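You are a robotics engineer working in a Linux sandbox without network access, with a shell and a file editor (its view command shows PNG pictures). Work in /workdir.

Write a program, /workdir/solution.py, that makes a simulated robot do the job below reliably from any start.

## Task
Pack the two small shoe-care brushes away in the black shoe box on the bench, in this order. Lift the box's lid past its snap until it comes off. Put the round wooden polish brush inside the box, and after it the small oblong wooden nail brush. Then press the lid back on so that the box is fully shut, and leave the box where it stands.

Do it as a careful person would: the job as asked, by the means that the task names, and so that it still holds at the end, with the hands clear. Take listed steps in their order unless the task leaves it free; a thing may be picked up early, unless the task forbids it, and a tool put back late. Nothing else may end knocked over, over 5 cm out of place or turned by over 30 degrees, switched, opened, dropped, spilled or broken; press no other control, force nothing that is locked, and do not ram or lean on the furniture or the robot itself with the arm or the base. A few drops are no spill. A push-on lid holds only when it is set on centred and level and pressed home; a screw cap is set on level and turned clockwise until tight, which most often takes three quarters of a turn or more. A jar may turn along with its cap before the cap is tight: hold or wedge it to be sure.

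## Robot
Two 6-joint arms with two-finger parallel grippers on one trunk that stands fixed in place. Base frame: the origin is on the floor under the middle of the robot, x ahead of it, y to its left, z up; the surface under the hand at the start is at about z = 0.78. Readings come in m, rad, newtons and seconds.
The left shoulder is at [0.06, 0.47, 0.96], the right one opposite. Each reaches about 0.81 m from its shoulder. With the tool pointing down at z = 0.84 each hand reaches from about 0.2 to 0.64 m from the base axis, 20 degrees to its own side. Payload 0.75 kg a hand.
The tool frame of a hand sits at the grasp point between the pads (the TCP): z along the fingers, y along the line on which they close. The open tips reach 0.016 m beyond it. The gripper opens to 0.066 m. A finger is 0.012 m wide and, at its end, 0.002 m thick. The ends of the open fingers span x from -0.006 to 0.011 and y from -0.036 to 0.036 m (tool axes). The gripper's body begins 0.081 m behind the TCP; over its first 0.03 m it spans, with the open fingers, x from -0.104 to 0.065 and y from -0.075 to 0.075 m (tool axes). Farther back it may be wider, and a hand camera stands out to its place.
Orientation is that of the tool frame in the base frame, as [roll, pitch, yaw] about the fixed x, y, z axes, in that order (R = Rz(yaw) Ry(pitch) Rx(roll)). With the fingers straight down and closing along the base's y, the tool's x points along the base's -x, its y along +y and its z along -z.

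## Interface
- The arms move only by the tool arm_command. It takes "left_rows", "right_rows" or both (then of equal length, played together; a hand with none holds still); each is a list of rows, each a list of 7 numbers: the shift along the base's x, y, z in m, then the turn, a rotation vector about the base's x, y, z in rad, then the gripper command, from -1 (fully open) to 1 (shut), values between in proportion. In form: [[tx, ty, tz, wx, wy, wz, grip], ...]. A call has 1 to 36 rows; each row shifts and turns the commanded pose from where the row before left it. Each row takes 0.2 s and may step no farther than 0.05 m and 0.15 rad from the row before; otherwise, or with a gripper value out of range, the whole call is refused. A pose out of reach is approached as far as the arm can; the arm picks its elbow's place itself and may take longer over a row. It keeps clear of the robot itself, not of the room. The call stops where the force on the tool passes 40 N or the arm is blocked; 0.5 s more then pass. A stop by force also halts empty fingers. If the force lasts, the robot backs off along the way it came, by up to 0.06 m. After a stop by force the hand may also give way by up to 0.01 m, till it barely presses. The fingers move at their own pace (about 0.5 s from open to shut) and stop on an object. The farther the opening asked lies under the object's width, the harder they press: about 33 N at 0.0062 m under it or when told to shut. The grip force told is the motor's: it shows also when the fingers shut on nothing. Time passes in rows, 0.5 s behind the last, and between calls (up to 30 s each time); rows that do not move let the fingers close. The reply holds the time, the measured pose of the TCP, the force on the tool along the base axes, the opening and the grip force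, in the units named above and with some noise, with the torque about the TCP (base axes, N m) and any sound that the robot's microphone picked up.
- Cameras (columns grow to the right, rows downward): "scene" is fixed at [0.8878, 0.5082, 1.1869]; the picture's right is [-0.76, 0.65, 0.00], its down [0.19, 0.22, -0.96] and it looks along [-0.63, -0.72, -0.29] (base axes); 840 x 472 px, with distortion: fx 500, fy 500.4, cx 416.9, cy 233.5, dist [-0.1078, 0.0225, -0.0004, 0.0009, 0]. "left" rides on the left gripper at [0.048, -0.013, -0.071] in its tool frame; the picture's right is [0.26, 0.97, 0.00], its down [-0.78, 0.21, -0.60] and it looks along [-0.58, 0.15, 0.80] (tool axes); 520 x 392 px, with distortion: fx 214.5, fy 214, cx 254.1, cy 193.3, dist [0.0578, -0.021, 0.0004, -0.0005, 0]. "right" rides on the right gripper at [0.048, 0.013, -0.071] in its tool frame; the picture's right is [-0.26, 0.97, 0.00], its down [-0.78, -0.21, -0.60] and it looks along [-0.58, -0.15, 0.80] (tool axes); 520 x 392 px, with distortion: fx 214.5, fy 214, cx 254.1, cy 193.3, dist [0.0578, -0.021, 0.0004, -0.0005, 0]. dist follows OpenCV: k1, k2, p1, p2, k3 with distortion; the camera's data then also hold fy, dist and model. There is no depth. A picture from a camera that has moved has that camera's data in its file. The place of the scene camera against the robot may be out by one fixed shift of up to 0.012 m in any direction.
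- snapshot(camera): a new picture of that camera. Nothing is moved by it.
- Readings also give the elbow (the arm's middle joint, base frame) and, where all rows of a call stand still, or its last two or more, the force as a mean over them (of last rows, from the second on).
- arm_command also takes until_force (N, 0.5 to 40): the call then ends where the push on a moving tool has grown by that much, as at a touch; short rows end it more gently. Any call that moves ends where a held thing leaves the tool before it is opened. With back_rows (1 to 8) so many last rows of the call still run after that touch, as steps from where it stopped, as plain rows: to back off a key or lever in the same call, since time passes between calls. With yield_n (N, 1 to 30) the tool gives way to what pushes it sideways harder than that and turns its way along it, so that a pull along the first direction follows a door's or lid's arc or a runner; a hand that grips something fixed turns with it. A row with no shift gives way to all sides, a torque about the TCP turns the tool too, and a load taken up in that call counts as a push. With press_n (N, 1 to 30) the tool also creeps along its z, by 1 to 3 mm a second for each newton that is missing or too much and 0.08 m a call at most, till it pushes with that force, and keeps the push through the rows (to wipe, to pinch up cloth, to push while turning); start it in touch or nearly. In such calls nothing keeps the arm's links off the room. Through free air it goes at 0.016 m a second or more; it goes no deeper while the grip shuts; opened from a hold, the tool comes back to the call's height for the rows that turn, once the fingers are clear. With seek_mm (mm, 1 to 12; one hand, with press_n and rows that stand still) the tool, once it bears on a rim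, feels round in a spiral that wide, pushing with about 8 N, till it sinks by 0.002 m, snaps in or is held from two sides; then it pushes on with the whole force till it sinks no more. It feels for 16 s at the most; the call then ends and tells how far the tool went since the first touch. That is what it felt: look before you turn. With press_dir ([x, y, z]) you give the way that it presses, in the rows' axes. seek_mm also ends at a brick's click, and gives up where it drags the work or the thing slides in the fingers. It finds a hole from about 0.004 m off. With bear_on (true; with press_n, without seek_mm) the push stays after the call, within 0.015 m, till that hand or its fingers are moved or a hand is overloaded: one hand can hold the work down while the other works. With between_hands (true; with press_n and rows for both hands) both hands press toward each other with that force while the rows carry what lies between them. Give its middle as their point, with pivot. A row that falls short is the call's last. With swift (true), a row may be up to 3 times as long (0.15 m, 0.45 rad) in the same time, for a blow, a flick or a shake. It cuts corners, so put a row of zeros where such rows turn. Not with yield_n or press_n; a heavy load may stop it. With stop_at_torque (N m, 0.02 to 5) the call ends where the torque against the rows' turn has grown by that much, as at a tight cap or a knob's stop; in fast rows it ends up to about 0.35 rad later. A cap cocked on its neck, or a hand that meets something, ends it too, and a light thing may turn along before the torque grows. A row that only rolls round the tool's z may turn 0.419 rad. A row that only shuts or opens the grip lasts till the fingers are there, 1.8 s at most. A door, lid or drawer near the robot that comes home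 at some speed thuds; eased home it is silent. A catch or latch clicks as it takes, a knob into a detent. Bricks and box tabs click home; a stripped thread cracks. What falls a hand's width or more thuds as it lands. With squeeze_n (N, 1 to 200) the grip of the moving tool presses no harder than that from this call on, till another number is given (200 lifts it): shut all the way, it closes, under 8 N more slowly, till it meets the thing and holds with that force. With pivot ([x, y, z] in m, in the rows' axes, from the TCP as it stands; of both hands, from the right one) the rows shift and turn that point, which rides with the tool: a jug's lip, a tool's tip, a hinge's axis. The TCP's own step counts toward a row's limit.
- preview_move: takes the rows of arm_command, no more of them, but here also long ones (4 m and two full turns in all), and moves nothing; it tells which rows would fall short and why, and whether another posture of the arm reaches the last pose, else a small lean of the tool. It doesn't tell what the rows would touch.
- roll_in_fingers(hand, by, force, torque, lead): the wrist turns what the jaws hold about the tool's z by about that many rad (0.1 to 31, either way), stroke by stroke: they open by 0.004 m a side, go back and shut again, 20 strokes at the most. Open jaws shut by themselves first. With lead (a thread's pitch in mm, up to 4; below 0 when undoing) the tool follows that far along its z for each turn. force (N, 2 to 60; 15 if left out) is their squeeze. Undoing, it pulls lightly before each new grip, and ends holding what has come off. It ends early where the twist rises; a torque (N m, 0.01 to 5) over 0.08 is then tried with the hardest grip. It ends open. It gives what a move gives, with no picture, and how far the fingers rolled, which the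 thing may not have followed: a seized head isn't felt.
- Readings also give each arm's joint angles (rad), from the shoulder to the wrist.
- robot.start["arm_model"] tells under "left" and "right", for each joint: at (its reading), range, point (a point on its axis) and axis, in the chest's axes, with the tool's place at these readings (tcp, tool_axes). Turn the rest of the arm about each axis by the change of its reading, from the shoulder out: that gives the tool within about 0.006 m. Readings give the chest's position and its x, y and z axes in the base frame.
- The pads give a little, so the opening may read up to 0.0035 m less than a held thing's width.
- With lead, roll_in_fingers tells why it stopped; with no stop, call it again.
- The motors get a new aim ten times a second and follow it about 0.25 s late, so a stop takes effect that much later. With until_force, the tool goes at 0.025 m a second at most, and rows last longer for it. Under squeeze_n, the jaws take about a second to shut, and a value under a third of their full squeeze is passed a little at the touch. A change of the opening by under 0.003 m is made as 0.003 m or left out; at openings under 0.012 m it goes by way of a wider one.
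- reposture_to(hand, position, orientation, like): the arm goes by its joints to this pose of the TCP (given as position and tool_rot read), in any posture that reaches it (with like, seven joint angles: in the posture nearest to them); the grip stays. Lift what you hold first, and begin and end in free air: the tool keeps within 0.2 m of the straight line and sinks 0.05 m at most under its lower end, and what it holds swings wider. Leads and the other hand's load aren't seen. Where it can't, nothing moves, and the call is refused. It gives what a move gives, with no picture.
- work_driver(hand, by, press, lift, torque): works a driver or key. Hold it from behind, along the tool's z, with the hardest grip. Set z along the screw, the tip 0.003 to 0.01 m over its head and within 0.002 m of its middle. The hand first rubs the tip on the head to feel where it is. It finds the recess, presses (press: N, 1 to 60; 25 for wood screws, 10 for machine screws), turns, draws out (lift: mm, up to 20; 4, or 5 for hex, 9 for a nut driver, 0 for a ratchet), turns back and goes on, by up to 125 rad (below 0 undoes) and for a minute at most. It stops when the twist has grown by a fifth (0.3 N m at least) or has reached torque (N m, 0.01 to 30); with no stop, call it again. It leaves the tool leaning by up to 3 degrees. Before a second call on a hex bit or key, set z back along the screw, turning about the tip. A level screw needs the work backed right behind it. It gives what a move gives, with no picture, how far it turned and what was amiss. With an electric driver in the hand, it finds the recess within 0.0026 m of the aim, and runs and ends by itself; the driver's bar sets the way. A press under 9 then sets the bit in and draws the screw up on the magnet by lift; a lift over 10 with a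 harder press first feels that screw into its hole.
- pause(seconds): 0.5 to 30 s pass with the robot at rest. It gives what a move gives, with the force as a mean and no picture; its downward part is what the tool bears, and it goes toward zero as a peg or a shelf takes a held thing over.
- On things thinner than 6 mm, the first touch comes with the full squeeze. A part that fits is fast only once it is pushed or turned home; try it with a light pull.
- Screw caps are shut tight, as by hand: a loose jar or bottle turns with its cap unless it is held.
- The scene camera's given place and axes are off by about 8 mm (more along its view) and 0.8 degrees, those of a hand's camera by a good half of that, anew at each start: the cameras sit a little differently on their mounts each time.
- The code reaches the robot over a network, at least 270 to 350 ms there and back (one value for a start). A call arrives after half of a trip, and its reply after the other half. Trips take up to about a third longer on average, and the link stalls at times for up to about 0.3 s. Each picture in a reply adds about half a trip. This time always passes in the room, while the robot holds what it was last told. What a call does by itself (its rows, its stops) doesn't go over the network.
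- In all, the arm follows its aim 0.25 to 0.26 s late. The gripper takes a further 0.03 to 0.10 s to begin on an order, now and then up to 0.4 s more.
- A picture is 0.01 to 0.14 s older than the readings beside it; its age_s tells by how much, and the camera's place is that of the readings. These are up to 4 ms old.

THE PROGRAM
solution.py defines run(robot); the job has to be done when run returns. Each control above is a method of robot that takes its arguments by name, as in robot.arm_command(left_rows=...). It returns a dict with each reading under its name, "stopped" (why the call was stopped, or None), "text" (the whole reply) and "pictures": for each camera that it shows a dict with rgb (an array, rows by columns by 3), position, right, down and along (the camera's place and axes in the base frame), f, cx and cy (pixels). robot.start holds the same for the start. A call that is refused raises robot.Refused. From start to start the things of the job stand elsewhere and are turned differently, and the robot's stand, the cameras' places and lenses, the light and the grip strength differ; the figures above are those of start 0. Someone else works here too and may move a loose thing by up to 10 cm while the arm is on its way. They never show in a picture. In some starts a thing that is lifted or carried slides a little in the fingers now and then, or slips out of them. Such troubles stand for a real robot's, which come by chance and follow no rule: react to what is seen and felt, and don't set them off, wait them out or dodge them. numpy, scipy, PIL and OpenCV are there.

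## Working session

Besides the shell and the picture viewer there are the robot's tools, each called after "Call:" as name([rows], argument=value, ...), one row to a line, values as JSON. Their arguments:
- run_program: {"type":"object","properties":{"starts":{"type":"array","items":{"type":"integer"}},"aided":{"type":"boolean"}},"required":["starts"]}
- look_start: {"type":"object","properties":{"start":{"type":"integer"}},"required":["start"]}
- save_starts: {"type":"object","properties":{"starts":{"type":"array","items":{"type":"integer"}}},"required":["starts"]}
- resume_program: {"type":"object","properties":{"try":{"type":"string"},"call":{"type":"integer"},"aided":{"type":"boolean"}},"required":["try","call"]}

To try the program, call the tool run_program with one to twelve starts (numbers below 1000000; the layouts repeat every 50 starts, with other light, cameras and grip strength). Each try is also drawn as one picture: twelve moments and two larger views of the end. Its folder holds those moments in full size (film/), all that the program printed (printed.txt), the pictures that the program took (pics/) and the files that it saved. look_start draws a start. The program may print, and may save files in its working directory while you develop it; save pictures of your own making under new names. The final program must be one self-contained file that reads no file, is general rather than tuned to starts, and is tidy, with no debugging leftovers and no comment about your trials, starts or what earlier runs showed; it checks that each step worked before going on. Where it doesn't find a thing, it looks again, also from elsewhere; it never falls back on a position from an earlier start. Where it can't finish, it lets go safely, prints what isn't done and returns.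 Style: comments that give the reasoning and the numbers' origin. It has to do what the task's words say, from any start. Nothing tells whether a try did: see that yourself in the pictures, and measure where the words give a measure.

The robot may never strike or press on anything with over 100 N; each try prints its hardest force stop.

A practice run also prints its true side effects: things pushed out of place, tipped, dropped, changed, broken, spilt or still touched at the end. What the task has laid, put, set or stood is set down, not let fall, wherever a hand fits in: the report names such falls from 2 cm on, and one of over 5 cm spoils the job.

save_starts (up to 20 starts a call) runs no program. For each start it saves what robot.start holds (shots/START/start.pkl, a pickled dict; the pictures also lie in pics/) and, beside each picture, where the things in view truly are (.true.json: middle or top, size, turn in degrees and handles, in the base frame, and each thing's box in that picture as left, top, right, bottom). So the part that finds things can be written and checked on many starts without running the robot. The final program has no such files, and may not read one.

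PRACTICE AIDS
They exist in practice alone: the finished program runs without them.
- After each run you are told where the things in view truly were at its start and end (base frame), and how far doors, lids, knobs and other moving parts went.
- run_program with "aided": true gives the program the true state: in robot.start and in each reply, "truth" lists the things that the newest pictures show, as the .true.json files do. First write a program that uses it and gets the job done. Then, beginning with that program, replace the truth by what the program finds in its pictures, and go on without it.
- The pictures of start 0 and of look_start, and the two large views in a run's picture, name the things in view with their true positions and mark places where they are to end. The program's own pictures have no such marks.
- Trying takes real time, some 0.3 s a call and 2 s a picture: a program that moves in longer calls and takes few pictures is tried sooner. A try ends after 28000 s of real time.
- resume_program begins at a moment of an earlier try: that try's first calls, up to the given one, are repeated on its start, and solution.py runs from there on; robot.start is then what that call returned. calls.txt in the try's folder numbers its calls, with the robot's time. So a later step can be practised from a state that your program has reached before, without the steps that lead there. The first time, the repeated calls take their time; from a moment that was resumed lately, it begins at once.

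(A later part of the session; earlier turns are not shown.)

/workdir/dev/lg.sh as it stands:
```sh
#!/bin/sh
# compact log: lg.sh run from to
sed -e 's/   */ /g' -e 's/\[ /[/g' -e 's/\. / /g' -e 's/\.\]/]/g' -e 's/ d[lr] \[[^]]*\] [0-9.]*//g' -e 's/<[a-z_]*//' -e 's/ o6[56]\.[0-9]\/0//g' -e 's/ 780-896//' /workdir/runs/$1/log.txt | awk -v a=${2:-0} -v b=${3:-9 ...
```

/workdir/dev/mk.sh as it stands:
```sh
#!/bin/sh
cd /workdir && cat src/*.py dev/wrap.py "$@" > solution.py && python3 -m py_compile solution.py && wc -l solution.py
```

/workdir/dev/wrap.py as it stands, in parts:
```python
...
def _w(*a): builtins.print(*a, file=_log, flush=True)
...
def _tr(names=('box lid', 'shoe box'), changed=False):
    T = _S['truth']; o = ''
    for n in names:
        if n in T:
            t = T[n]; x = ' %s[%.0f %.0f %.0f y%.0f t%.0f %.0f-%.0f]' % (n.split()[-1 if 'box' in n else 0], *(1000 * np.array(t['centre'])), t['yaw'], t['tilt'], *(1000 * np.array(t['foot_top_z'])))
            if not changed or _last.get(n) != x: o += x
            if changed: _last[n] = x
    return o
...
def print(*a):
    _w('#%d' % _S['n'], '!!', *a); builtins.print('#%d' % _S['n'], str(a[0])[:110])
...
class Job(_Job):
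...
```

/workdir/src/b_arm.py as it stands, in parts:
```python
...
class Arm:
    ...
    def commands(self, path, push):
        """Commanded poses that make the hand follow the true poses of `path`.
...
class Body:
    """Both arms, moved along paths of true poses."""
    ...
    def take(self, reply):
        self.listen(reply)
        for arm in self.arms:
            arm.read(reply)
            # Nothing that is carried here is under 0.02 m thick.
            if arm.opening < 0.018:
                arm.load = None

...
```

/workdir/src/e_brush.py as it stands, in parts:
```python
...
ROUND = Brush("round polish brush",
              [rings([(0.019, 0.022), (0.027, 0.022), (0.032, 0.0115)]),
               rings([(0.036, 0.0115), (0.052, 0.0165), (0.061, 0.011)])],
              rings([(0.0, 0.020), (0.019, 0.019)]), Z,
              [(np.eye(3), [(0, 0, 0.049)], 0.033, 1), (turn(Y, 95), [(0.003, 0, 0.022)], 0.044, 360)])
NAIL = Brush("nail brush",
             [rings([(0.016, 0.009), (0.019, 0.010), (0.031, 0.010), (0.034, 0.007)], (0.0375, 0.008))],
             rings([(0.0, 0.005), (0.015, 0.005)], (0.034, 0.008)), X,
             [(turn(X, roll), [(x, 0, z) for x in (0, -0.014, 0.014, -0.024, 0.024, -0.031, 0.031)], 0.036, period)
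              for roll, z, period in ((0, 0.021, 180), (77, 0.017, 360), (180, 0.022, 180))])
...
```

```bash
cd /workdir; sh dev/lg.sh 036_start262 50 62 230; echo; sh dev/lg.sh 036_start203 92 110 230
```

```text
#51 sight [21 0] [0.34 0 ] s2.7 box [447 -74] y-1.2 lid/seat [0 -0 1] [-0.1 -0 0 ] | 
#51 sight [53 59] [0.64 0.77] s2.3 box [450 -60] y-0.9 lid/seat [-0 -35 13] [6.6 0 0.1] | 
#51 sight [54 59] [0.64 0.77] s2.3 box [450 -60] y-0.9 lid/seat [-0 -35 13] [6.7 0 0.1] | 
#52 86s pinch_lid R[446 -282 876] F[-11 0 8] | 
#53 sight [18] [0.22] s2.3 box [450 -60] y-0.9 | 
#54 88s slide_lid_aside R[447 -281 876] F[-9 1 7] | 
#55 90s draw_back R[446 -296 876] F[-7 2 7] | 
#55 miss [0 0 0] [-0.3 0.3 -0 ]
#56 91s draw_back R[445 -340 874] F[-11 4 7] | 
#56 miss [1 -1 1] [-0.3 -0.3 0 ]
#56 !! Setback: the box is not where it was
#58 sight [124] [0.72] s1.5 box [452 -58] y-1.0 | 
#59 98s travel L[332 292 1017] F[8 -6 0] R[335 -408 1017] F[14 2 4] | 
#61 sight [155] [0.73] s1.7 box [462 -50] y0.2 | 
#62 105s travel L[347 53 1072] F[-11 18 -10] R[458 -323 902] F[-9 0 6] | 
end lid[462 -50 882 y-90 t0 864-900] box[462 -50 838 y-90 t0] round[467 8 815 y-158 t0 784-846] nail[429 41 801 y-99 t0 784-818]

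#92 166s put L[432 -59 839] F[-19 22 3] o42.9/0 | lid[466 -238 885 y-90 t11 838-932] round[441 -43 815 y-76 t0 784-846]
#93 169s put L[433 -60 995] F[2 -2 -6] o42.9/0 | 
#93 miss [-2 2 5] [10.2 6.5 -3.2]
#94 172s travel L[432 5 979] F[7 -7 6] | 
#95 sight [105] [0.84] s0.7 box [460 -112] y-0.7 | 
#95 brushes roun0 [436 -53 780] y-8 s0.99 v1.00
#96 178s travel L[250 204 1052] F[9 -11 5] | 
#97 sight [17] [0.81] s0.2 box [460 -112] y-0.8 | 
#97 brushes nail0 [375 235 780] y50 s1.16 v1.00
#98 183s travel L[369 272 983] F[2 -2 8] | 
#99 sight [31] [1] s0.4 box [460 -112] y-0.8 | 
#99 brushes nail0 [374 232 780] y51 s1.10 v1.00
#100 198s travel L[340 191 870] F[2 -4 5] | 
#101 sight [0] [0] s0.0 box [460 -112] y-0.8 | nail[384 182 797 y-127 t0 780-814]
#101 brushes~ nail0 [377 183 780] y54 s0.75 v0.56
#101 !! Setback: the nail brush is not where it was
#102 203s travel L[251 196 1046] F[8 -12 4] | nail[387 147 797 y-127 t0 780-814]
#103 sight [15] [0.79] s0.3 box [460 -112] y-0.8 | 
#103 brushes nail0 [378 142 780] y42 s0.71 v0.72
#104 208s travel L[370 179 978] F[2 -2 7] | 
#105 sight [40] [0.89] s0.4 box [460 -112] y-0.7 | 
#105 brushes nail0 [383 140 780] y50 s1.15 v1.00
#106 220s travel L[422 173 868] F[4 -2 6] | 
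#107 sight [10] [1] s0.0 box [460 -112] y-0.7 | 
#107 brushes~ nail0 [381 141 780] y52 s1.15 v1.00
#108 226s pick L[407 162 846] F[17 -10 -3] | 
#109 sight [10] [1] s0.1 box [460 -112] y-0.7 | 
#109 brushes~ nail0 [380 139 780] y52 s1.09 v1.00
#110 229s pick L[391 154 804] F[4 -2 5] o59.9/0 | 
end lid[466 -96 882 y-90 t0 864-900] box[466 -96 838 y-90 t0] round[440 -37 815 y-76 t0 784-846] nail[486 4 801 y-85 t0 784-818]
```

```bash
cd /workdir; sh dev/lg.sh 036_start251 108 120 230; echo; sh dev/lg.sh 036_start253 88 130 230
```

```text
#109 sight [95] [0.78] s0.6 box [464 -51] y0.6 | nail[493 50 967 y93 t18 941-992]
#110 213s put L[490 64 978] F[18 -21 2] o34.8/33 | nail[494 51 968 y92 t18 943-993]
#111 214s put L[489 63 986] F[23 -24 4] o34.8/33 | nail[493 50 976 y93 t18 951-1000]
#112 218s put L[487 64 838] F[-24 25 0] o34.8/33 | nail[489 54 825 y92 t15 795-855]
#113 219s put L[491 64 821] F[3 -3 6] o34.8/33 | nail[493 53 809 y92 t12 783-835]
#113 miss [-2 -1 -4] [0.1 0.7 -0 ]
#114 221s put L[491 64 819] F[15 -16 1] o48.7/0 | nail[494 54 801 y93 t0 784-818]
#115 >> ['stopped in row 9 (left hand): the force on the tool passed its limit at 40 N (the readings are from after the stop); the commanded pose is now the measured one']
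#115 224s put L[493 64 915] F[-25 25 -6] o48.7/0 | 
#116 226s put L[495 55 1001] F[22 -22 6] o48.7/0 | 
#116 miss [-4 9 -1] [11.6 11.6 2.8]
#117 228s travel L[527 57 996] F[23 -23 6] | 
#118 sight [49] [0.8] s0.3 box [463 -50] y0.5 | 
#118 brushes roun0 [444 4 780] y12 s0.85 v1.00 nail1 [489 -25 780] y0 s0.59 v1.00
#119 235s travel L[347 51 1081] F[1 -1 -8] R[464 -432 904] F[-11 4 6] | 
end lid[460 -46 882 y-89 t0 864-900] box[460 -46 838 y-89 t0] round[440 8 815 y-3 t0 784-846] nail[490 55 801 y93 t0 784-818]

#88 156s travel L[415 -12 990] F[4 -7 7] | 
#89 sight [68] [0.68] s0.4 box [460 -105] y-0.9 | 
#89 brushes roun0 [464 -40 780] y-8 s1.11 v1.00
#90 161s travel L[249 201 1049] F[9 -12 3] | 
#91 sight [13] [0.87] s0.2 box [460 -105] y-1.0 | 
#91 brushes nail0 [373 237 780] y48 s1.17 v1.00
#92 166s travel L[378 226 989] F[0 0 5] | 
#93 sight [13] [1] s0.2 box [460 -105] y-1.0 | 
#93 brushes nail0 [372 238 780] y50 s1.20 v1.00
#94 179s travel L[406 287 874] F[4 -2 6] | 
#95 sight [0] [0] s0.0 box [460 -105] y-1.0 | 
#95 brushes~ nail0 [373 235 780] y48 s1.20 v1.00
#96 187s pick L[401 268 845] F[-14 5 4] | 
#97 sight [0] [0] s0.0 box [460 -105] y-1.0 | 
#97 brushes~ nail0 [373 235 780] y50 s1.17 v1.00
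#98 190s pick L[396 253 816] F[-9 0 22] o60.0/0 | 
#99 191s pick L[395 254 816] F[-26 0 29] o60.0/0 | 
#100 192s pick L[396 254 816] F[-7 2 5] o60.0/0 | 
#101 193s pick L[397 254 816] F[7 -7 14] o60.0/0 | 
#102 195s pick L[397 254 816] F[-1 -5 11] o35.0/33 | nail[381 238 797 y-133 t0 780-814]
#103 197s pick L[403 257 860] F[-3 1 -10] o35.0/33 | nail[387 241 841 y-133 t1 824-859]
#103 place hand [428 4 840] brush [419 -17 813] tilt 20 stretch 0.582
#104 202s travel L[440 2 982] F[-20 26 -9] o35.0/34 | nail[447 -17 956 y-94 t16 925-986]
#106 sight [75] [0.66] s0.4 box [461 -104] y-1.0 | nail[447 -17 957 y-94 t16 926-987]
#107 205s put L[440 1 1007] F[24 -29 6] o35.2/33 | nail[447 -21 982 y-93 t14 954-1010]
#108 206s put L[441 1 1017] F[4 -5 -6] o35.0/33 | nail[448 -22 992 y-92 t13 965-1020]
#109 207s put L[441 1 1021] F[15 -20 4] o35.0/33 | nail[449 -22 997 y-92 t13 970-1024]
#110 208s put L[441 1 1022] F[-6 6 -11] o35.0/33 | nail[449 -22 998 y-92 t13 971-1025]
#111 212s put L[440 1 887] F[-5 6 3] o35.0/33 | round[472 -33 815 y-59 t0 784-846] nail[443 -17 859 y-97 t19 827-891]
#112 215s put L[437 -1 860] F[9 -9 4] o35.0/33 | round[477 -32 815 y-60 t0 784-846] nail[439 -18 832 y-97 t20 799-864]
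#112 miss [-8 4 -24] [0.4 2.4 0.1]
#113 216s put L[436 -1 859] F[4 -3 4] o49.0/0 | round[478 -32 815 y-60 t0 784-846] nail[437 -12 801 y-97 t0 784-818]
#114 220s put L[447 -5 1021] F[-2 2 -9] o49.0/0 | 
#114 miss [-11 4 -21] [11.5 11.5 -2.8]
#115 222s travel L[447 18 1011] F[22 -24 7] | 
#116 sight [83] [0.93] s0.4 box [462 -105] y-1.4 | 
#116 brushes roun0 [473 -37 780] y6 s0.98 v1.00 nail0 [431 -14 780] y82 s0.83 v1.00 nail0 [482 -87 780] y0 s0.64 v1.00
#117 229s travel L[350 12 1101] F[1 2 -10] R[455 -480 909] F[-10 5 6] | 
#119 sight [20 0] [0.34 0 ] s0.5 box [463 -105] y-1.3 lid/seat [0 -0 0] [-0 -0 0] | 
#119 sight [23 0] [0.38 0 ] s0.7 box [463 -105] y-1.4 lid/seat [0 -5 15] [6.1 -0 0 ] | 
#119 sight [40 0] [0.53 0 ] s0.9 box [463 -105] y-1.4 lid/seat [0 -38 13] [6.9 -0 -0 ] | 
#119 sight [58 80] [0.85 0.71] s0.5 box [460 -106] y-1.6 lid/seat [1 -133 4] [10.1 -0 0.1] | 
#119 sight [58 81] [0.85 0.72] s0.4 box [462 -104] y-1.5 lid/seat [0 -133 3] [10.4 -0 0.1] | 
#120 236s travel R[457 -443 889] F[4 -1 5] | 
#122 sight [149] [0.74] s1.1 box [464 -103] y-1.3 | 
#123 238s push_lid R[453 -416 871] F[6 -3 5] o0.0/25 | 
#124 240s push_lid R[456 -414 871] F[-8 0 4] o0.0/26 | 
#125 246s push_lid R[460 -276 886] F[-9 -4 0] o0.0/26 | lid[467 -100 897 y-91 t6 863-932] box[468 -98 838 y-91 t0] round[478 -30 815 y-60 t0 784-846] nail[437 -10 801 y-97 t0 784-818]
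#125 miss [0 3 1] [0.1 0 0.8]
#126 250s push_lid R[460 -274 879] F[-3 -1 -10] o0.0/26 | lid[467 -99 897 y-91 t6 863-932] box[468 -97 838 y-91 t0] round[478 -29 815 y-60 t0 784-846] nail[437 -9 801 y-97 t0 784-818]
#126 miss [0 3 1] [0.1 -0.3 0 ]
#127 251s draw_back R[460 -293 879] F[15 4 -7] o0.0/26 | 
#127 miss [-1 3 0] [-0 0.2 0.2]
#128 253s draw_back R[458 -340 879] F[11 1 -8] o0.0/26 | 
#128 miss [1 3 1] [0.2 -0.4 -0.1]
#129 258s travel L[347 11 1105] F[-5 8 -2] R[456 -476 903] F[-12 6 6] | 
end lid[468 -92 882 y-91 t0 864-900] box[468 -92 838 y-90 t0] round[478 -24 815 y-60 t0 784-846] nail[437 -4 801 y-96 t0 784-818]
```

```bash
cd /workdir; grep -l "left the tool" runs/*/log.txt runs/*/printed.txt 2>/dev/null | tr '\n' ' '; echo; ls runs | sed 's/_.*//' | uniq -c | tr '\n' ' '; echo; ls runs/036_start10 | grep -v jpg | head; head -5 runs/036_start10/calls.txt | cut -c1-200; du -sh runs; df -h /workdir | tail -1
```

```text
runs/018_start12/log.txt runs/019_start12/log.txt runs/021_start0/log.txt runs/021_start14/log.txt runs/021_start51/log.txt runs/023_start6/log.txt runs/025_start6/log.txt runs/025_start9/log.txt runs/029_start13/log.txt runs/029_start14/log.txt runs/029_start3/log.txt runs/018_start12/printed.txt runs/019_start12/printed.txt runs/021_start0/printed.txt runs/021_start14/printed.txt runs/021_start51/printed.txt runs/023_start6/printed.txt runs/025_start6/printed.txt runs/025_start9/printed.txt 
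      1 002       1 003       1 004       1 005       1 006       1 007       1 008       1 009       1 010       2 011       8 012       1 013       1 014       1 015       1 016       1 017       1 018       3 019       2 020       4 021       4 022       6 023      12 024       6 025       6 026       2 027      12 028       3 029      12 030      12 031      12 036 
calls.txt
film
film.png
log.txt
pics
printed.txt
rec.pkl
solution.py
1 3.9 s arm_command
2 4.3 s snapshot
3 4.9 s snapshot
4 12.0 s arm_command
5 12.3 s snapshot
4.5G	runs
/dev/vda        252G  6.5G   75G   8% /
```

View /workdir/runs/036_start214/film.png

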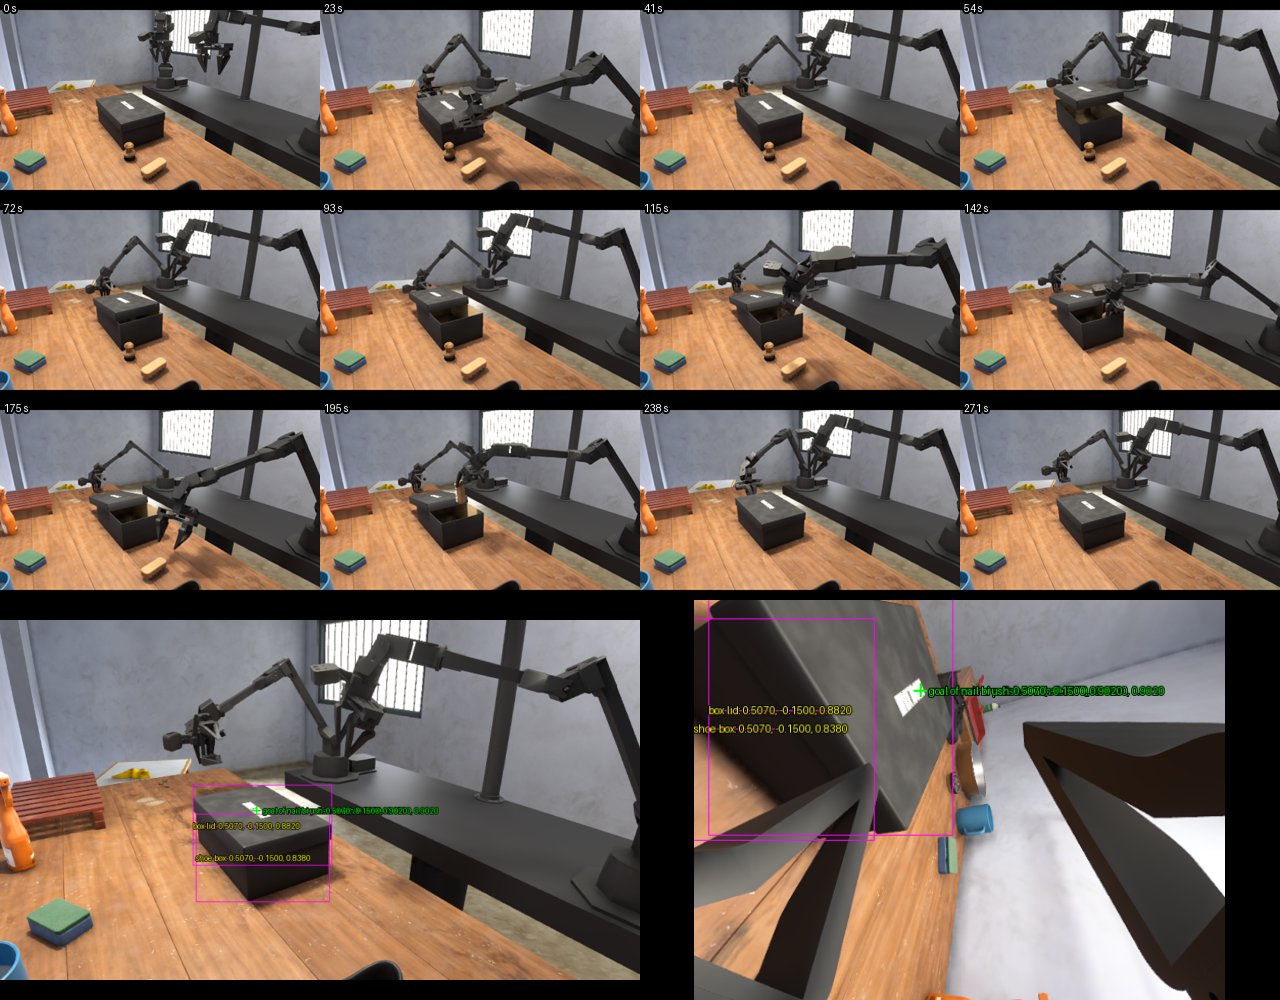

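```bash
cd /workdir; for r in 018 019 020 021 022 023 024 025 026 027 028 029 030 031 036; do echo -n "$r: "; for d in runs/${r}_*; do s=${d##*start}; if grep -q "left the tool" $d/log.txt; then echo -n "$s* "; else echo -n "$s "; fi; done; echo; done; for d in 023_start6 025_start6 025_start9 029_start13 029_start14 029_start3; do echo $d; grep -B2 -A2 "left the tool" runs/$d/log.txt | sed -e 's/   */ /g' | cut -c1-220 | head -6; done
```

```text
018: 12* 
019: 0 1 12* 
020: 0 12 
021: 0* 14* 51* 63 
022: 0 2 5 63 
023: 1 3 4 6* 7 8 
024: 100 101 102 103 104 105 106 107 108 109 110 111 
025: 10 11 3 6* 8 9* 
026: 13 14 17 19 6 9 
027: 17 19 
028: 0 1 12 15 16 18 2 4 5 64 69 7 
029: 13* 14* 3* 
030: 103 108 114 119 15 50 55 56 62 63 67 68 
031: 105 106 113 117 119 14 151 152 154 164 169 50 
036: 10 169 203 214 251 253 258 262 304 355 366 368 
023_start6
#101 brushes nail0 [365. 68.] c0.91 v0.58
#102 178s pick<pack L[377 101 807] F[-2 2 4] o35.1/25 | nail[366 73 797 y69 t0 780-814]
#103 >> ['stopped in row 4 (left hand): the held thing left the tool; the commanded pose is now the measured one']
#103 180s pick<pack L[378 100 846] F[-2 1 -1] o0.0/18 | nail[368 74 797 y72 t0 780-814]
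#103 !! Setback: stopped in row 4 (left hand): the held thing left the tool
#104 184s travel<search L[ 253 195 1050] F[ 9 -12 3] o65.9/0 | 
025_start6
#115 brushes~ nail0 [362. 64.] y69 s0.74 v1.00
#116 225s pick<pack L[373 88 811] F[-1 1 5] o35.1/25 | nail[368 72 797 y68 t0 780-814]
#117 >> ['stopped in row 4 (left hand): the held thing left the tool; the commanded pose is now the measured one']
#117 228s pick<pack L[374 88 851] F[-2 2 0] o0.0/18 | 
#117 !! Setback: stopped in row 4 (left hand): the held thing left the tool
#118 233s travel<search L[ 253 192 1047] F[ 8 -11 4] o66.1/0 | 
025_start9
#39 65s lift_lid<lay_lid_astride R[ 482 -254 894] F[9 1 4] o35.0/28 | lid[459 -82 929 y-84 t12 878-981]
#39 miss [-2 -1 -4] [-1. 0.5 0.3]
#40 >> ['stopped in row 4 (right hand): the held thing left the tool; the commanded pose is now the measured one']
#40 68s lift_lid<lay_lid_astride R[ 476 -255 880] F[-1 1 0] o0.0/21 | lid[459 -85 962 y-86 t35 853-1071] box[462 -25 838 y-89 t0 780-896]
#41 69s lift_lid<lay_lid_astride R[ 476 -255 880] F[-7 0 2] o66.1/0 | lid[456 -60 911 y-86 t5 878-944]
--
029_start13
#265 448s lift_lid R[ 460 -297 896] F[ 4 -1 10] o34.8/31 | lid[439 -131 930 y-84 t11 880-980] box[447 -93 838 y-88 t0 780-896]
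#265 miss [-4 1 -7] [-1. 0.2 0.3]
#266 >> ['stopped in row 5 (right hand): the held thing left the tool; the commanded pose is now the measured one']
#266 450s lift_lid R[ 454 -296 881] F[-1 0 -1] o0.0/24 | lid[441 -133 958 y-86 t31 856-1060] box[443 -80 838 y-89 t0 780-896] nail[529 124 797 y-111 t0 780-814]
#267 452s lift_lid R[ 454 -296 881] F[-4 0 2] o65.5/0 | lid[438 -112 911 y-86 t5 879-943]
029_start14
#317 544s lift_lid R[ 504 -285 896] F[ 9 -1 5] o34.8/33 | lid[491 -115 924 y-81 t10 877-972] box[495 -80 838 y-85 t0 780-896]
#317 miss [-3 0 -6] [-1. 0.9 0.6]
#318 >> ['stopped in row 5 (right hand): the held thing left the tool; the commanded pose is now the measured one']
#318 546s lift_lid R[ 498 -286 880] F[-4 1 1] o0.0/26 | lid[499 -130 930 y-85 t27 841-1018] box[493 -72 838 y-85 t0 780-896]
#319 548s lift_lid R[ 498 -286 880] F[2 0 0] o66.0/0 | lid[504 -189 917 y-85 t52 780-1055] box[493 -69 838 y-85 t0 780-896]
029_start3
#253 430s lift_lid R[ 467 -242 895] F[ 8 -2 6] o34.9/23 | lid[448 -73 933 y-84 t14 877-989] box[454 -34 838 y-88 t0 780-896]
#253 miss [-3 2 -5] [-0.9 -0.2 0.7]
#254 >> ['stopped in row 4 (right hand): the held thing left the tool; the commanded pose is now the measured one']
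#254 432s lift_lid R[ 459 -238 881] F[-3 -1 0] o0.0/16 | lid[448 -68 959 y-86 t32 853-1066] box[447 -14 838 y-88 t0 780-896]
#255 433s lift_lid R[ 459 -238 881] F[-2 0 0] o65.6/0 | lid[448 -44 896 y-87 t7 860-932]
```

```bash
cd /workdir; cat > dev/x_slip.py <<'EOF'


# ======== practice only: let go on purpose, to exercise the recovery
_play2 = Body.play
_F = {}
def _chain():
    f = sys._getframe(2); names = []
    while f:
        if isinstance(f.f_locals.get('self'), _Job): names.append(f.f_code.co_name)
        f = f.f_back
    return names
def _slip(self, commands, *a, **k):
    if not _F:
        rnd = np.random.default_rng(int(abs(self.robot.start['left_position'][0] * 1e4) + abs(self.robot.start['right_position'][1] * 1e7)))
        _F['lid'] = [rnd.choice(['lift_lid', 'guide_lid_down', 'guide_lid_down', 'slide_lid_aside']), 0, rnd.uniform(.4, 1)]
        if _F['lid'][0] == 'guide_lid_down': _F['lid'][1] = rnd.integers(0, 5)
        for n in ('round', 'nail'): _F[n] = [rnd.choice(['pick', 'travel', 'travel']), 0, rnd.uniform(.15, 1)]
        builtins.print({n: (str(v[0]), int(v[1]), round(v[2], 1)) for n, v in _F.items()})
    for arm in commands:
        if arm.load and len(commands) == 1:
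            n = 'lid' if arm is self.right else 'nail' if _S['job'].packed.get(ROUND) and abs(arm.opening - .035) < .002 and _S.get('brush') is NAIL else 'round'
            f = _F[n]
            if n in WHICH and f[0] == _chain()[0]:
                f[1] -= 1
                if f[1] == -1:
                    poses = commands[arm][:max(1, int(len(commands[arm]) * f[2]))]
                    _play2(self, {arm: poses})
                    _w('#%d' % _S['n'], '!! SLIP', n)
                    for g in (-1.0, 1.0):
                        self.take(self.robot.arm_command(**{arm.side + '_rows': [[0.0] * 6 + [g]] * 4}))
                    _w('#%d' % _S['n'], '   after', _tr(_ALL, True))
                    return 'the held thing left the tool'
    return _play2(self, commands, *a, **k)
Body.play = _slip
_pack = Job.pack
def _pk(self, brush):
    _S['brush'] = brush; _pack(self, brush)
Job.pack = _pk
WHICH = ('lid', 'round', 'nail')
EOF
sh dev/mk.sh dev/x_slip.py
```

```text
1893 solution.py
```

Call:
run_program(starts=[200,201,202,205,206,207,208,209,211,212], aided=true)

```text
start 200: the program ran to its end; ended at 338 s after 168 calls; force stops 0; side effects: polish brush was dropped, not set down; round polish brush was let fall 17 cm into its place; picture: runs/037_start200/film.png
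truly, at the start (base frame, m): shoe box middle [0.51, -0.1, 0.838], turned -90.0 degrees; round polish brush middle [0.572, 0.146, 0.811], turned 137.0 degrees; nail brush middle [0.475, 0.135, 0.797], turned 118.0 degrees; box lid middle [0.51, -0.1, 0.882], turned -90.0 degrees
truly, at the end (base frame, m): shoe box middle [0.511, -0.098, 0.838], turned -90.0 degrees; box lid middle [0.512, -0.098, 0.883], turned -90.0 degrees
truly, parts that move: left bench drawer slides from 0 (shut) to 320 (open) mm: 0 at the start, 0 to 0 on the way, 0 at the end
{'lid': ('guide_lid_down', 0, 0.8), 'round': ('travel', 0, 0.9), 'nail': ('travel', 0, 0.4)}
#40 Setback: the held thing left the tool
#93 Setback: the round polish brush is not where it was
#108 Setback: the held thing left the tool
#168 Done.

start 201: the program ran to its end; ended at 454 s after 225 calls; force stops 0; side effects: polish brush was dropped, not set down; round polish brush was let fall 15 cm into its place; picture: runs/037_start201/film.png
truly, at the start (base frame, m): shoe box middle [0.46, -0.05, 0.838], turned -90.0 degrees; round polish brush middle [0.542, 0.164, 0.811], turned 26.0 degrees; nail brush middle [0.268, 0.145, 0.797], turned 22.0 degrees; box lid middle [0.46, -0.05, 0.882], turned -90.0 degrees
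truly, at the end (base frame, m): shoe box middle [0.465, -0.017, 0.838], turned -89.0 degrees; box lid middle [0.465, -0.017, 0.882], turned -89.0 degrees; right bench drawer middle [0.447, -0.46, 0.672], slid to 0.0 (shut 0.0, open 0.32); left bench drawer middle [0.448, 0.2, 0.672], slid to 0.0 (shut 0.0, open 0.32)
truly, parts that move: right bench drawer slides from 0 (shut) to 320 (open) mm: 0 at the start, 0 to 0 on the way, 0 at the end; left bench drawer slides from 0 (shut) to 320 (open) mm: 0 at the start, 0 to 0 on the way, 0 at the end
{'lid': ('lift_lid', 0, 0.8), 'round': ('travel', 0, 0.6), 'nail': ('travel', 0, 0.3)}
#38 Setback: the held thing left the tool
#51 Setback: the lid is not loose between the fingers
#64 Setback: the lid is not loose between the fingers
#77 Setback: the lid is not loose between the fingers
#152 Setback: the held thing left the tool
#181 Setback: the held thing left the tool
#225 Done.

start 202: the program ran to its end; ended at 560 s after 252 calls; force stops 0; side effects: none; picture: runs/037_start202/film.png
truly, at the start (base frame, m): shoe box middle [0.46, -0.1, 0.838], turned -90.0 degrees; round polish brush middle [0.579, 0.183, 0.811], turned -55.0 degrees; nail brush middle [0.299, 0.2, 0.797], turned 173.0 degrees; box lid middle [0.46, -0.1, 0.882], turned -90.0 degrees
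truly, at the end (base frame, m): shoe box middle [0.46, -0.101, 0.838], turned -88.0 degrees; box lid middle [0.46, -0.101, 0.882], turned -88.0 degrees
{'lid': ('lift_lid', 0, 0.9), 'round': ('travel', 0, 0.4), 'nail': ('pick', 0, 0.7)}
#39 Setback: the held thing left the tool
#117 Setback: the held thing left the tool
#139 Setback: the round polish brush was not found
#161 Setback: the round polish brush was not found
#205 Setback: the held thing left the tool
#252 Done.

start 205: the program ran to its end; ended at 337 s after 172 calls; force stops 0; side effects: nail brush was let fall 2 cm into its place; picture: runs/037_start205/film.png
truly, at the start (base frame, m): shoe box middle [0.51, -0.1, 0.838], turned -90.0 degrees; round polish brush middle [0.586, 0.233, 0.811], turned 57.0 degrees; nail brush middle [0.34, 0.21, 0.797], turned -31.0 degrees; box lid middle [0.51, -0.1, 0.882], turned -90.0 degrees
truly, at the end (base frame, m): shoe box middle [0.514, -0.1, 0.838], turned -90.0 degrees; box lid middle [0.514, -0.1, 0.882], turned -90.0 degrees
truly, parts that move: right bench drawer slides from 0 (shut) to 320 (open) mm: 0 at the start, 0 to 0 on the way, 0 at the end; left bench drawer slides from 0 (shut) to 320 (open) mm: 0 at the start, 0 to 0 on the way, 0 at the end
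{'lid': ('slide_lid_aside', 0, 0.5), 'round': ('travel', 0, 0.7), 'nail': ('pick', 0, 0.5)}
#64 Setback: the held thing left the tool
#100 Setback: the held thing left the tool
#136 Setback: the held thing left the tool
#172 Done.

start 206: the program ran to its end; ended at 319 s after 153 calls; force stops 0; side effects: polish brush was dropped, not set down; picture: runs/037_start206/film.png
truly, at the start (base frame, m): shoe box middle [0.51, -0.1, 0.838], turned -90.0 degrees; round polish brush middle [0.575, 0.17, 0.811], turned 170.0 degrees; nail brush middle [0.367, 0.073, 0.797], turned 69.0 degrees; box lid middle [0.51, -0.1, 0.882], turned -90.0 degrees
truly, at the end (base frame, m): shoe box middle [0.514, -0.124, 0.838], turned -88.0 degrees; round polish brush middle [0.657, 0.102, 0.802], turned 120.0 degrees; nail brush middle [0.367, 0.073, 0.797], turned 69.0 degrees; box lid middle [0.517, -0.254, 0.886], turned -88.0 degrees; black school shoe middle [0.66, 0.388, 0.822], turned -89.0 degrees; right bench drawer middle [0.498, -0.51, 0.672], slid to 0.0 (shut 0.0, open 0.32); left bench drawer middle [0.498, 0.15, 0.672], slid to 0.0 (shut 0.0, open 0.32); black polish lid middle [0.855, 0.22, 0.799], turned -90.0 degrees; crumb of dried mud middle [0.565, -0.77, 0.786], turned -50.0 degrees; black polish tin middle [0.855, 0.22, 0.79], turned -90.0 degrees; crumb of dried mud middle [0.578, -0.819, 0.785], turned -10.0 degrees; crumb of dried mud middle [0.556, -0.847, 0.787], turned 30.0 degrees; black school shoe middle [0.672, 0.501, 0.823], turned -87.0 degrees; sponge middle [0.92, -0.04, 0.796]; plastic bath mug middle [0.992, 0.152, 0.838], turned -100.0 degrees
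truly, parts that move: right bench drawer slides from 0 (shut) to 320 (open) mm: 0 at the start, 0 to 0 on the way, 0 at the end; left bench drawer slides from 0 (shut) to 320 (open) mm: 0 at the start, 0 to 0 on the way, 0 at the end
{'lid': ('slide_lid_aside', 0, 0.5), 'round': ('travel', 0, 0.7), 'nail': ('travel', 0, 0.2)}
#82 Setback: the held thing left the tool
#116 Setback: the held thing left the tool
#120 Setback: the round polish brush cannot be reached
#124 Setback: the round polish brush cannot be reached
#128 Setback: the round polish brush cannot be reached
#132 Setback: the round polish brush cannot be reached
#136 Setback: the round polish brush cannot be reached
#140 Setback: the round polish brush cannot be reached
#144 Setback: the round polish brush cannot be reached
#148 Setback: the round polish brush cannot be reached
#152 Setback: the round polish brush cannot be reached
#153 Not done: put the round polish brush in; put the nail brush in; press the lid back on

start 207: the program ran to its end; ended at 488 s after 237 calls; force stops 0; side effects: none; picture: runs/037_start207/film.png
truly, at the start (base frame, m): shoe box middle [0.46, -0.05, 0.838], turned -90.0 degrees; round polish brush middle [0.565, 0.31, 0.811], turned -26.0 degrees; nail brush middle [0.4, 0.277, 0.797], turned 147.0 degrees; box lid middle [0.46, -0.05, 0.882], turned -90.0 degrees; black school shoe middle [0.61, 0.438, 0.822], turned -89.0 degrees
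truly, at the end (base frame, m): shoe box middle [0.466, -0.044, 0.838], turned -90.0 degrees; box lid middle [0.466, -0.044, 0.882], turned -90.0 degrees
{'lid': ('lift_lid', 0, 0.7), 'round': ('pick', 0, 0.7), 'nail': ('travel', 0, 0.8)}
#37 Setback: the held thing left the tool
#62 Setback: the lid is not loose between the fingers
#87 Setback: the lid is not loose between the fingers
#139 Setback: the round polish brush is not where it was
#152 Setback: the held thing left the tool
#188 Setback: the held thing left the tool
#237 Done.

start 208: the program ran to its end; ended at 466 s after 220 calls; force stops 0; side effects: none; picture: runs/037_start208/film.png
truly, at the start (base frame, m): shoe box middle [0.46, -0.1, 0.838], turned -90.0 degrees; round polish brush middle [0.575, 0.146, 0.811], turned 146.0 degrees; nail brush middle [0.344, 0.159, 0.797], turned -160.0 degrees; box lid middle [0.46, -0.1, 0.882], turned -90.0 degrees
truly, at the end (base frame, m): shoe box middle [0.469, -0.099, 0.838], turned -91.0 degrees; box lid middle [0.469, -0.099, 0.882], turned -90.0 degrees
truly, parts that move: left bench drawer slides from 0 (shut) to 320 (open) mm: 0 at the start, 0 to 0 on the way, 0 at the end
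{'lid': ('guide_lid_down', 3, 0.6), 'round': ('travel', 0, 0.3), 'nail': ('pick', 0, 1.0)}
#46 Setback: the held thing left the tool
#99 Setback: the round polish brush is not where it was
#114 Setback: the held thing left the tool
#124 Setback: the round polish brush is not where it was
#132 Setback: the round polish brush is not where it was
#171 Setback: the held thing left the tool
#220 Done.

start 209: the program ran to its end; ended at 383 s after 186 calls; force stops 0; side effects: none; picture: runs/037_start209/film.png
truly, at the start (base frame, m): shoe box middle [0.46, -0.05, 0.838], turned -90.0 degrees; round polish brush middle [0.517, 0.193, 0.811], turned -172.0 degrees; nail brush middle [0.358, 0.251, 0.797], turned -81.0 degrees; box lid middle [0.46, -0.05, 0.882], turned -90.0 degrees
truly, at the end (base frame, m): shoe box middle [0.466, -0.043, 0.838], turned -91.0 degrees; box lid middle [0.466, -0.043, 0.882], turned -91.0 degrees; right bench drawer middle [0.447, -0.46, 0.672], slid to 0.0 (shut 0.0, open 0.32); left bench drawer middle [0.448, 0.2, 0.672], slid to 0.0 (shut 0.0, open 0.32)
truly, parts that move: left bench drawer slides from 0 (shut) to 320 (open) mm: 0 at the start, 0 to 0 on the way, 0 at the end; right bench drawer slides from 0 (shut) to 320 (open) mm: 0 at the start, 0 to 0 on the way, 0 at the end
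{'lid': ('lift_lid', 0, 0.8), 'round': ('travel', 0, 0.6), 'nail': ('travel', 0, 0.5)}
#38 Setback: the held thing left the tool
#101 Setback: the held thing left the tool
#141 Setback: the held thing left the tool
#186 Done.

start 211: the program ran to its end; ended at 393 s after 183 calls; force stops 0; side effects: polish brush was dropped, not set down; round polish brush was let fall 17 cm into its place; picture: runs/037_start211/film.png
truly, at the start (base frame, m): shoe box middle [0.46, -0.1, 0.838], turned -90.0 degrees; round polish brush middle [0.589, 0.212, 0.811], turned -110.0 degrees; nail brush middle [0.435, 0.273, 0.797], turned 89.0 degrees; box lid middle [0.46, -0.1, 0.882], turned -90.0 degrees
truly, at the end (base frame, m): shoe box middle [0.456, -0.099, 0.838], turned -90.0 degrees; box lid middle [0.456, -0.099, 0.882], turned -90.0 degrees; right bench drawer middle [0.447, -0.51, 0.672], slid to 0.0 (shut 0.0, open 0.32); left bench drawer middle [0.448, 0.15, 0.672], slid to 0.0 (shut 0.0, open 0.32)
truly, parts that move: right bench drawer slides from 0 (shut) to 320 (open) mm: 0 at the start, 0 to 0 on the way, 0 at the end; left bench drawer slides from 0 (shut) to 320 (open) mm: 0 at the start, 0 to 0 on the way, 0 at the end
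{'lid': ('guide_lid_down', 2, 0.6), 'round': ('travel', 0, 1.0), 'nail': ('travel', 0, 0.2)}
#42 Setback: the held thing left the tool
#102 Setback: the held thing left the tool
#134 Setback: the held thing left the tool
#183 Done.

start 212: the program ran to its end; ended at 616 s after 301 calls; force stops 0; side effects: polish brush was dropped, not set down; round polish brush was let fall 15 cm into its place; nail brush was let fall 3 cm into its place; picture: runs/037_start212/film.png
truly, at the start (base frame, m): shoe box middle [0.46, -0.05, 0.838], turned -90.0 degrees; round polish brush middle [0.626, 0.158, 0.811], turned -107.0 degrees; nail brush middle [0.305, 0.202, 0.797], turned -180.0 degrees; box lid middle [0.46, -0.05, 0.882], turned -90.0 degrees
truly, at the end (base frame, m): shoe box middle [0.469, -0.045, 0.838], turned -90.0 degrees; round polish brush middle [0.509, 0.032, 0.815], turned -130.0 degrees; nail brush middle [0.457, 0.06, 0.801], turned -80.0 degrees; box lid middle [0.32, -0.105, 0.86], turned -65.0 degrees; black school shoe middle [0.611, 0.437, 0.822], turned -89.0 degrees
truly, parts that move: left bench drawer slides from 0 (shut) to 320 (open) mm: 0 at the start, 0 to 0 on the way, 0 at the end
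{'lid': ('guide_lid_down', 2, 0.9), 'round': ('travel', 0, 0.9), 'nail': ('pick', 0, 0.8)}
#42 Setback: the held thing left the tool
#50 Setback: the box is not where it was
#63 Setback: the box is not where it was
#107 Setback: the held thing left the tool
#132 Setback: a pose was out of reach
#143 Setback: the held thing left the tool
#159 Setback: the box is not where it was
#170 Setback: the shoe box was not found
#192 Setback: the box is not where it was
#203 Setback: the shoe box was not found
#214 Setback: the shoe box was not found
#234 Setback: the lid is not seen on the box
#245 Setback: the shoe box was not found
#256 Setback: the shoe box was not found
#267 Setback: the shoe box was not found
#278 Setback: the shoe box was not found
#289 Setback: the shoe box was not found
#300 Setback: the shoe box was not found
#301 Not done: press the lid back on
```

```bash
cd /workdir; grep -n "heard" runs/037_start200/log.txt; sh dev/lg.sh 037_start200 36 62 200 | grep -v miss; echo ...; sh dev/lg.sh 037_start200 150 170 200 | grep -v miss
```

```text
19:#16 >> ['heard: pop']
149:#106 >> ['heard: thud']
227:#163 >> ['heard: snap']
#37 after lid[505 -124 916 y-87 t8 874-957]
#38 61s lift_lid R[493 -299 950] F[7 0 -9] | lid[502 -125 911 y-86 t12 859-963]
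#39 63s draw_back R[493 -315 952] F[-12 3 3] | 
#40 64s draw_back R[493 -362 954] F[-14 5 7] | 
#40 !! Setback: the held thing left the tool
#41 67s travel L[366 18 1072] F[-5 8 -4] R[497 -351 908] F[-13 2 5] | 
#43 sight [44 0] [0.7 0 ] s1.5 box [499 -111] y-0.2 lid/seat [-0 -0 0] [0 -0 0] | 
#43 sight [52 19] [0.68 0.21] s1.2 box [498 -110] y0.1 lid/seat [-0 -24 14] [6.4 0 0 ] | 
#43 sight [54 20] [0.69 0.22] s1.4 box [498 -109] y0.1 lid/seat [-0 -24 14] [6.4 0 0 ] | 
#43 sight [48 69] [0.6 0.78] s1.2 box [500 -109] y0.7 lid/seat [-9 -24 27] [5.3 -7.7 -0.8] | 
#43 sight [56 70] [0.67 0.79] s1.2 box [499 -111] y0.1 lid/seat [-9 -22 28] [5.8 -7.9 1.1] | 
#43 sight [56 70] [0.67 0.8 ] s1.5 box [499 -111] y0.1 lid/seat [-7 -22 28] [5.7 -7.5 0.9] | 
#43 sight [58 69] [0.7 0.78] s1.4 box [499 -111] y-0.1 lid/seat [-8 -22 28] [5.8 -7.4 1 ] | 
#44 72s pinch_lid R[494 -322 895] F[-14 2 8] | 
#45 sight [32] [0.43] s0.9 box [500 -110] y0.1 | 
#46 74s pinch_lid R[498 -306 895] F[-14 -1 7] | 
#47 76s pinch_lid R[497 -289 895] F[14 -2 -11] | 
#49 sight [127] [0.74] s1.0 box [501 -109] y0.4 | 
#50 80s pinch_lid R[496 -289 895] F[8 -2 -3] o35.4/27 | lid[501 -124 912 y-86 t11 864-960]
#51 82s lift_lid R[495 -289 943] F[16 -1 -11] o35.4/26 | lid[500 -125 970 y-86 t12 913-1027]
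#52 83s guide_lid_down R[490 -298 947] F[16 0 -11] o35.4/26 | lid[495 -132 962 y-86 t11 914-1010]
#54 sight [70 89] [0.81 0.72] s1.8 box [501 -106] y0.2 lid/seat [-16 -32 78] [4.9 -9.2 1.5] | lid[495 -132 962 y-86 t11 914-1009]
#55 85s guide_lid_down R[483 -300 933] F[2 0 4] o35.4/26 | lid[493 -132 948 y-87 t11 900-996]
#56 88s guide_lid_down R[483 -300 909] F[-15 0 6] o35.4/26 | lid[494 -133 924 y-87 t11 876-972]
#57 89s guide_lid_down R[500 -298 910] F[-16 0 8] o34.3/23 | lid[504 -131 919 y-86 t9 878-960]
#58 92s guide_lid_down R[510 -299 904] F[-15 2 9] o34.3/22 | lid[512 -132 913 y-86 t4 884-942] box[515 -100 839 y-88 t1 780-898]
#59 93s guide_lid_down R[507 -300 894] F[4 0 6] o34.3/23 | lid[514 -133 906 y-88 t4 875-936] box[513 -100 838 y-88 t0]
#60 95s lift_lid R[501 -300 887] F[5 0 8] o34.6/24 | lid[510 -134 902 y-88 t5 867-937] box[511 -101 838 y-89 t0]
#61 97s let_lid_go R[498 -300 881] F[4 0 4] | lid[511 -136 896 y-89 t7 859-932] box[510 -102 838 y-89 t0]
#62 99s let_lid_go R[497 -324 873] F[-11 3 3] | 
end lid[512 -98 883 y-90 t0 865-901] box[511 -98 838 y-90 t0] round[569 -17 806 y90 t90 776-836] nail[466 10 802 y42 t90 784-820]
...
#150 298s travel R[498 -452 893] F[3 -2 5] | 
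#152 sight [173] [0.82] s0.9 box [503 -110] y-0.8 | 
#153 300s push_lid R[496 -426 869] F[2 -3 5] o0.0/18 | 
#154 301s push_lid R[498 -426 869] F[-6 0 5] o0.0/19 | 
#155 307s push_lid R[501 -281 889] F[-6 -3 -4] o0.0/18 | lid[511 -101 897 y-90 t6 863-932] box[511 -99 838 y-90 t0] round[569 -18 806 y90 t90 776-836] nail[466 9 802 y42 t90 784-820]
#156 312s push_lid R[499 -277 882] F[-1 0 -10] o0.0/19 | lid[511 -98 886 y-90 t2 863-909] round[569 -17 806 y90 t90 776-836]
#157 313s draw_back R[497 -294 880] F[18 2 -7] o0.0/19 | lid[511 -98 883 y-89 t0 865-901] box[511 -98 838 y-90 t0] nail[466 10 802 y42 t90 784-820]
#158 314s draw_back R[496 -339 880] F[-2 1 -4] o0.0/18 | 
#159 320s travel L[370 21 1073] F[-15 20 -13] R[498 -487 904] F[-10 5 5] | 
#161 sight [57 52] [0.97 0.78] s1.0 box [502 -105] y-0.8 lid/seat [0 0 0] [-0 0 0] | 
#162 326s travel L[385 170 1064] F[14 -14 5] R[495 -104 948] F[2 1 7] o0.0/21 | 
#163 >> ['heard: snap']
#163 328s press_lid R[500 -107 924] F[2 2 9] o0.0/20 | lid[512 -98 883 y-90 t0 865-901]
#164 330s press_lid R[500 -108 963] F[1 0 -9] o0.0/20 | 
#165 335s travel L[370 20 1070] F[-12 17 -8] R[495 -347 905] F[0 0 6] | 
#167 sight [55 60] [0.86 0.74] s2.0 box [500 -107] y-1.1 lid/seat [0 0 1] [-0.1 -0 0.1] | 
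#168 338s leave L[368 18 1070] F[0 1 -3] R[498 -344 996] F[-1 1 -7] | 
#168 !! Done.
end lid[512 -98 883 y-90 t0 865-901] box[511 -98 838 y-90 t0] round[569 -17 806 y90 t90 776-836] nail[466 10 802 y42 t90 784-820]
```

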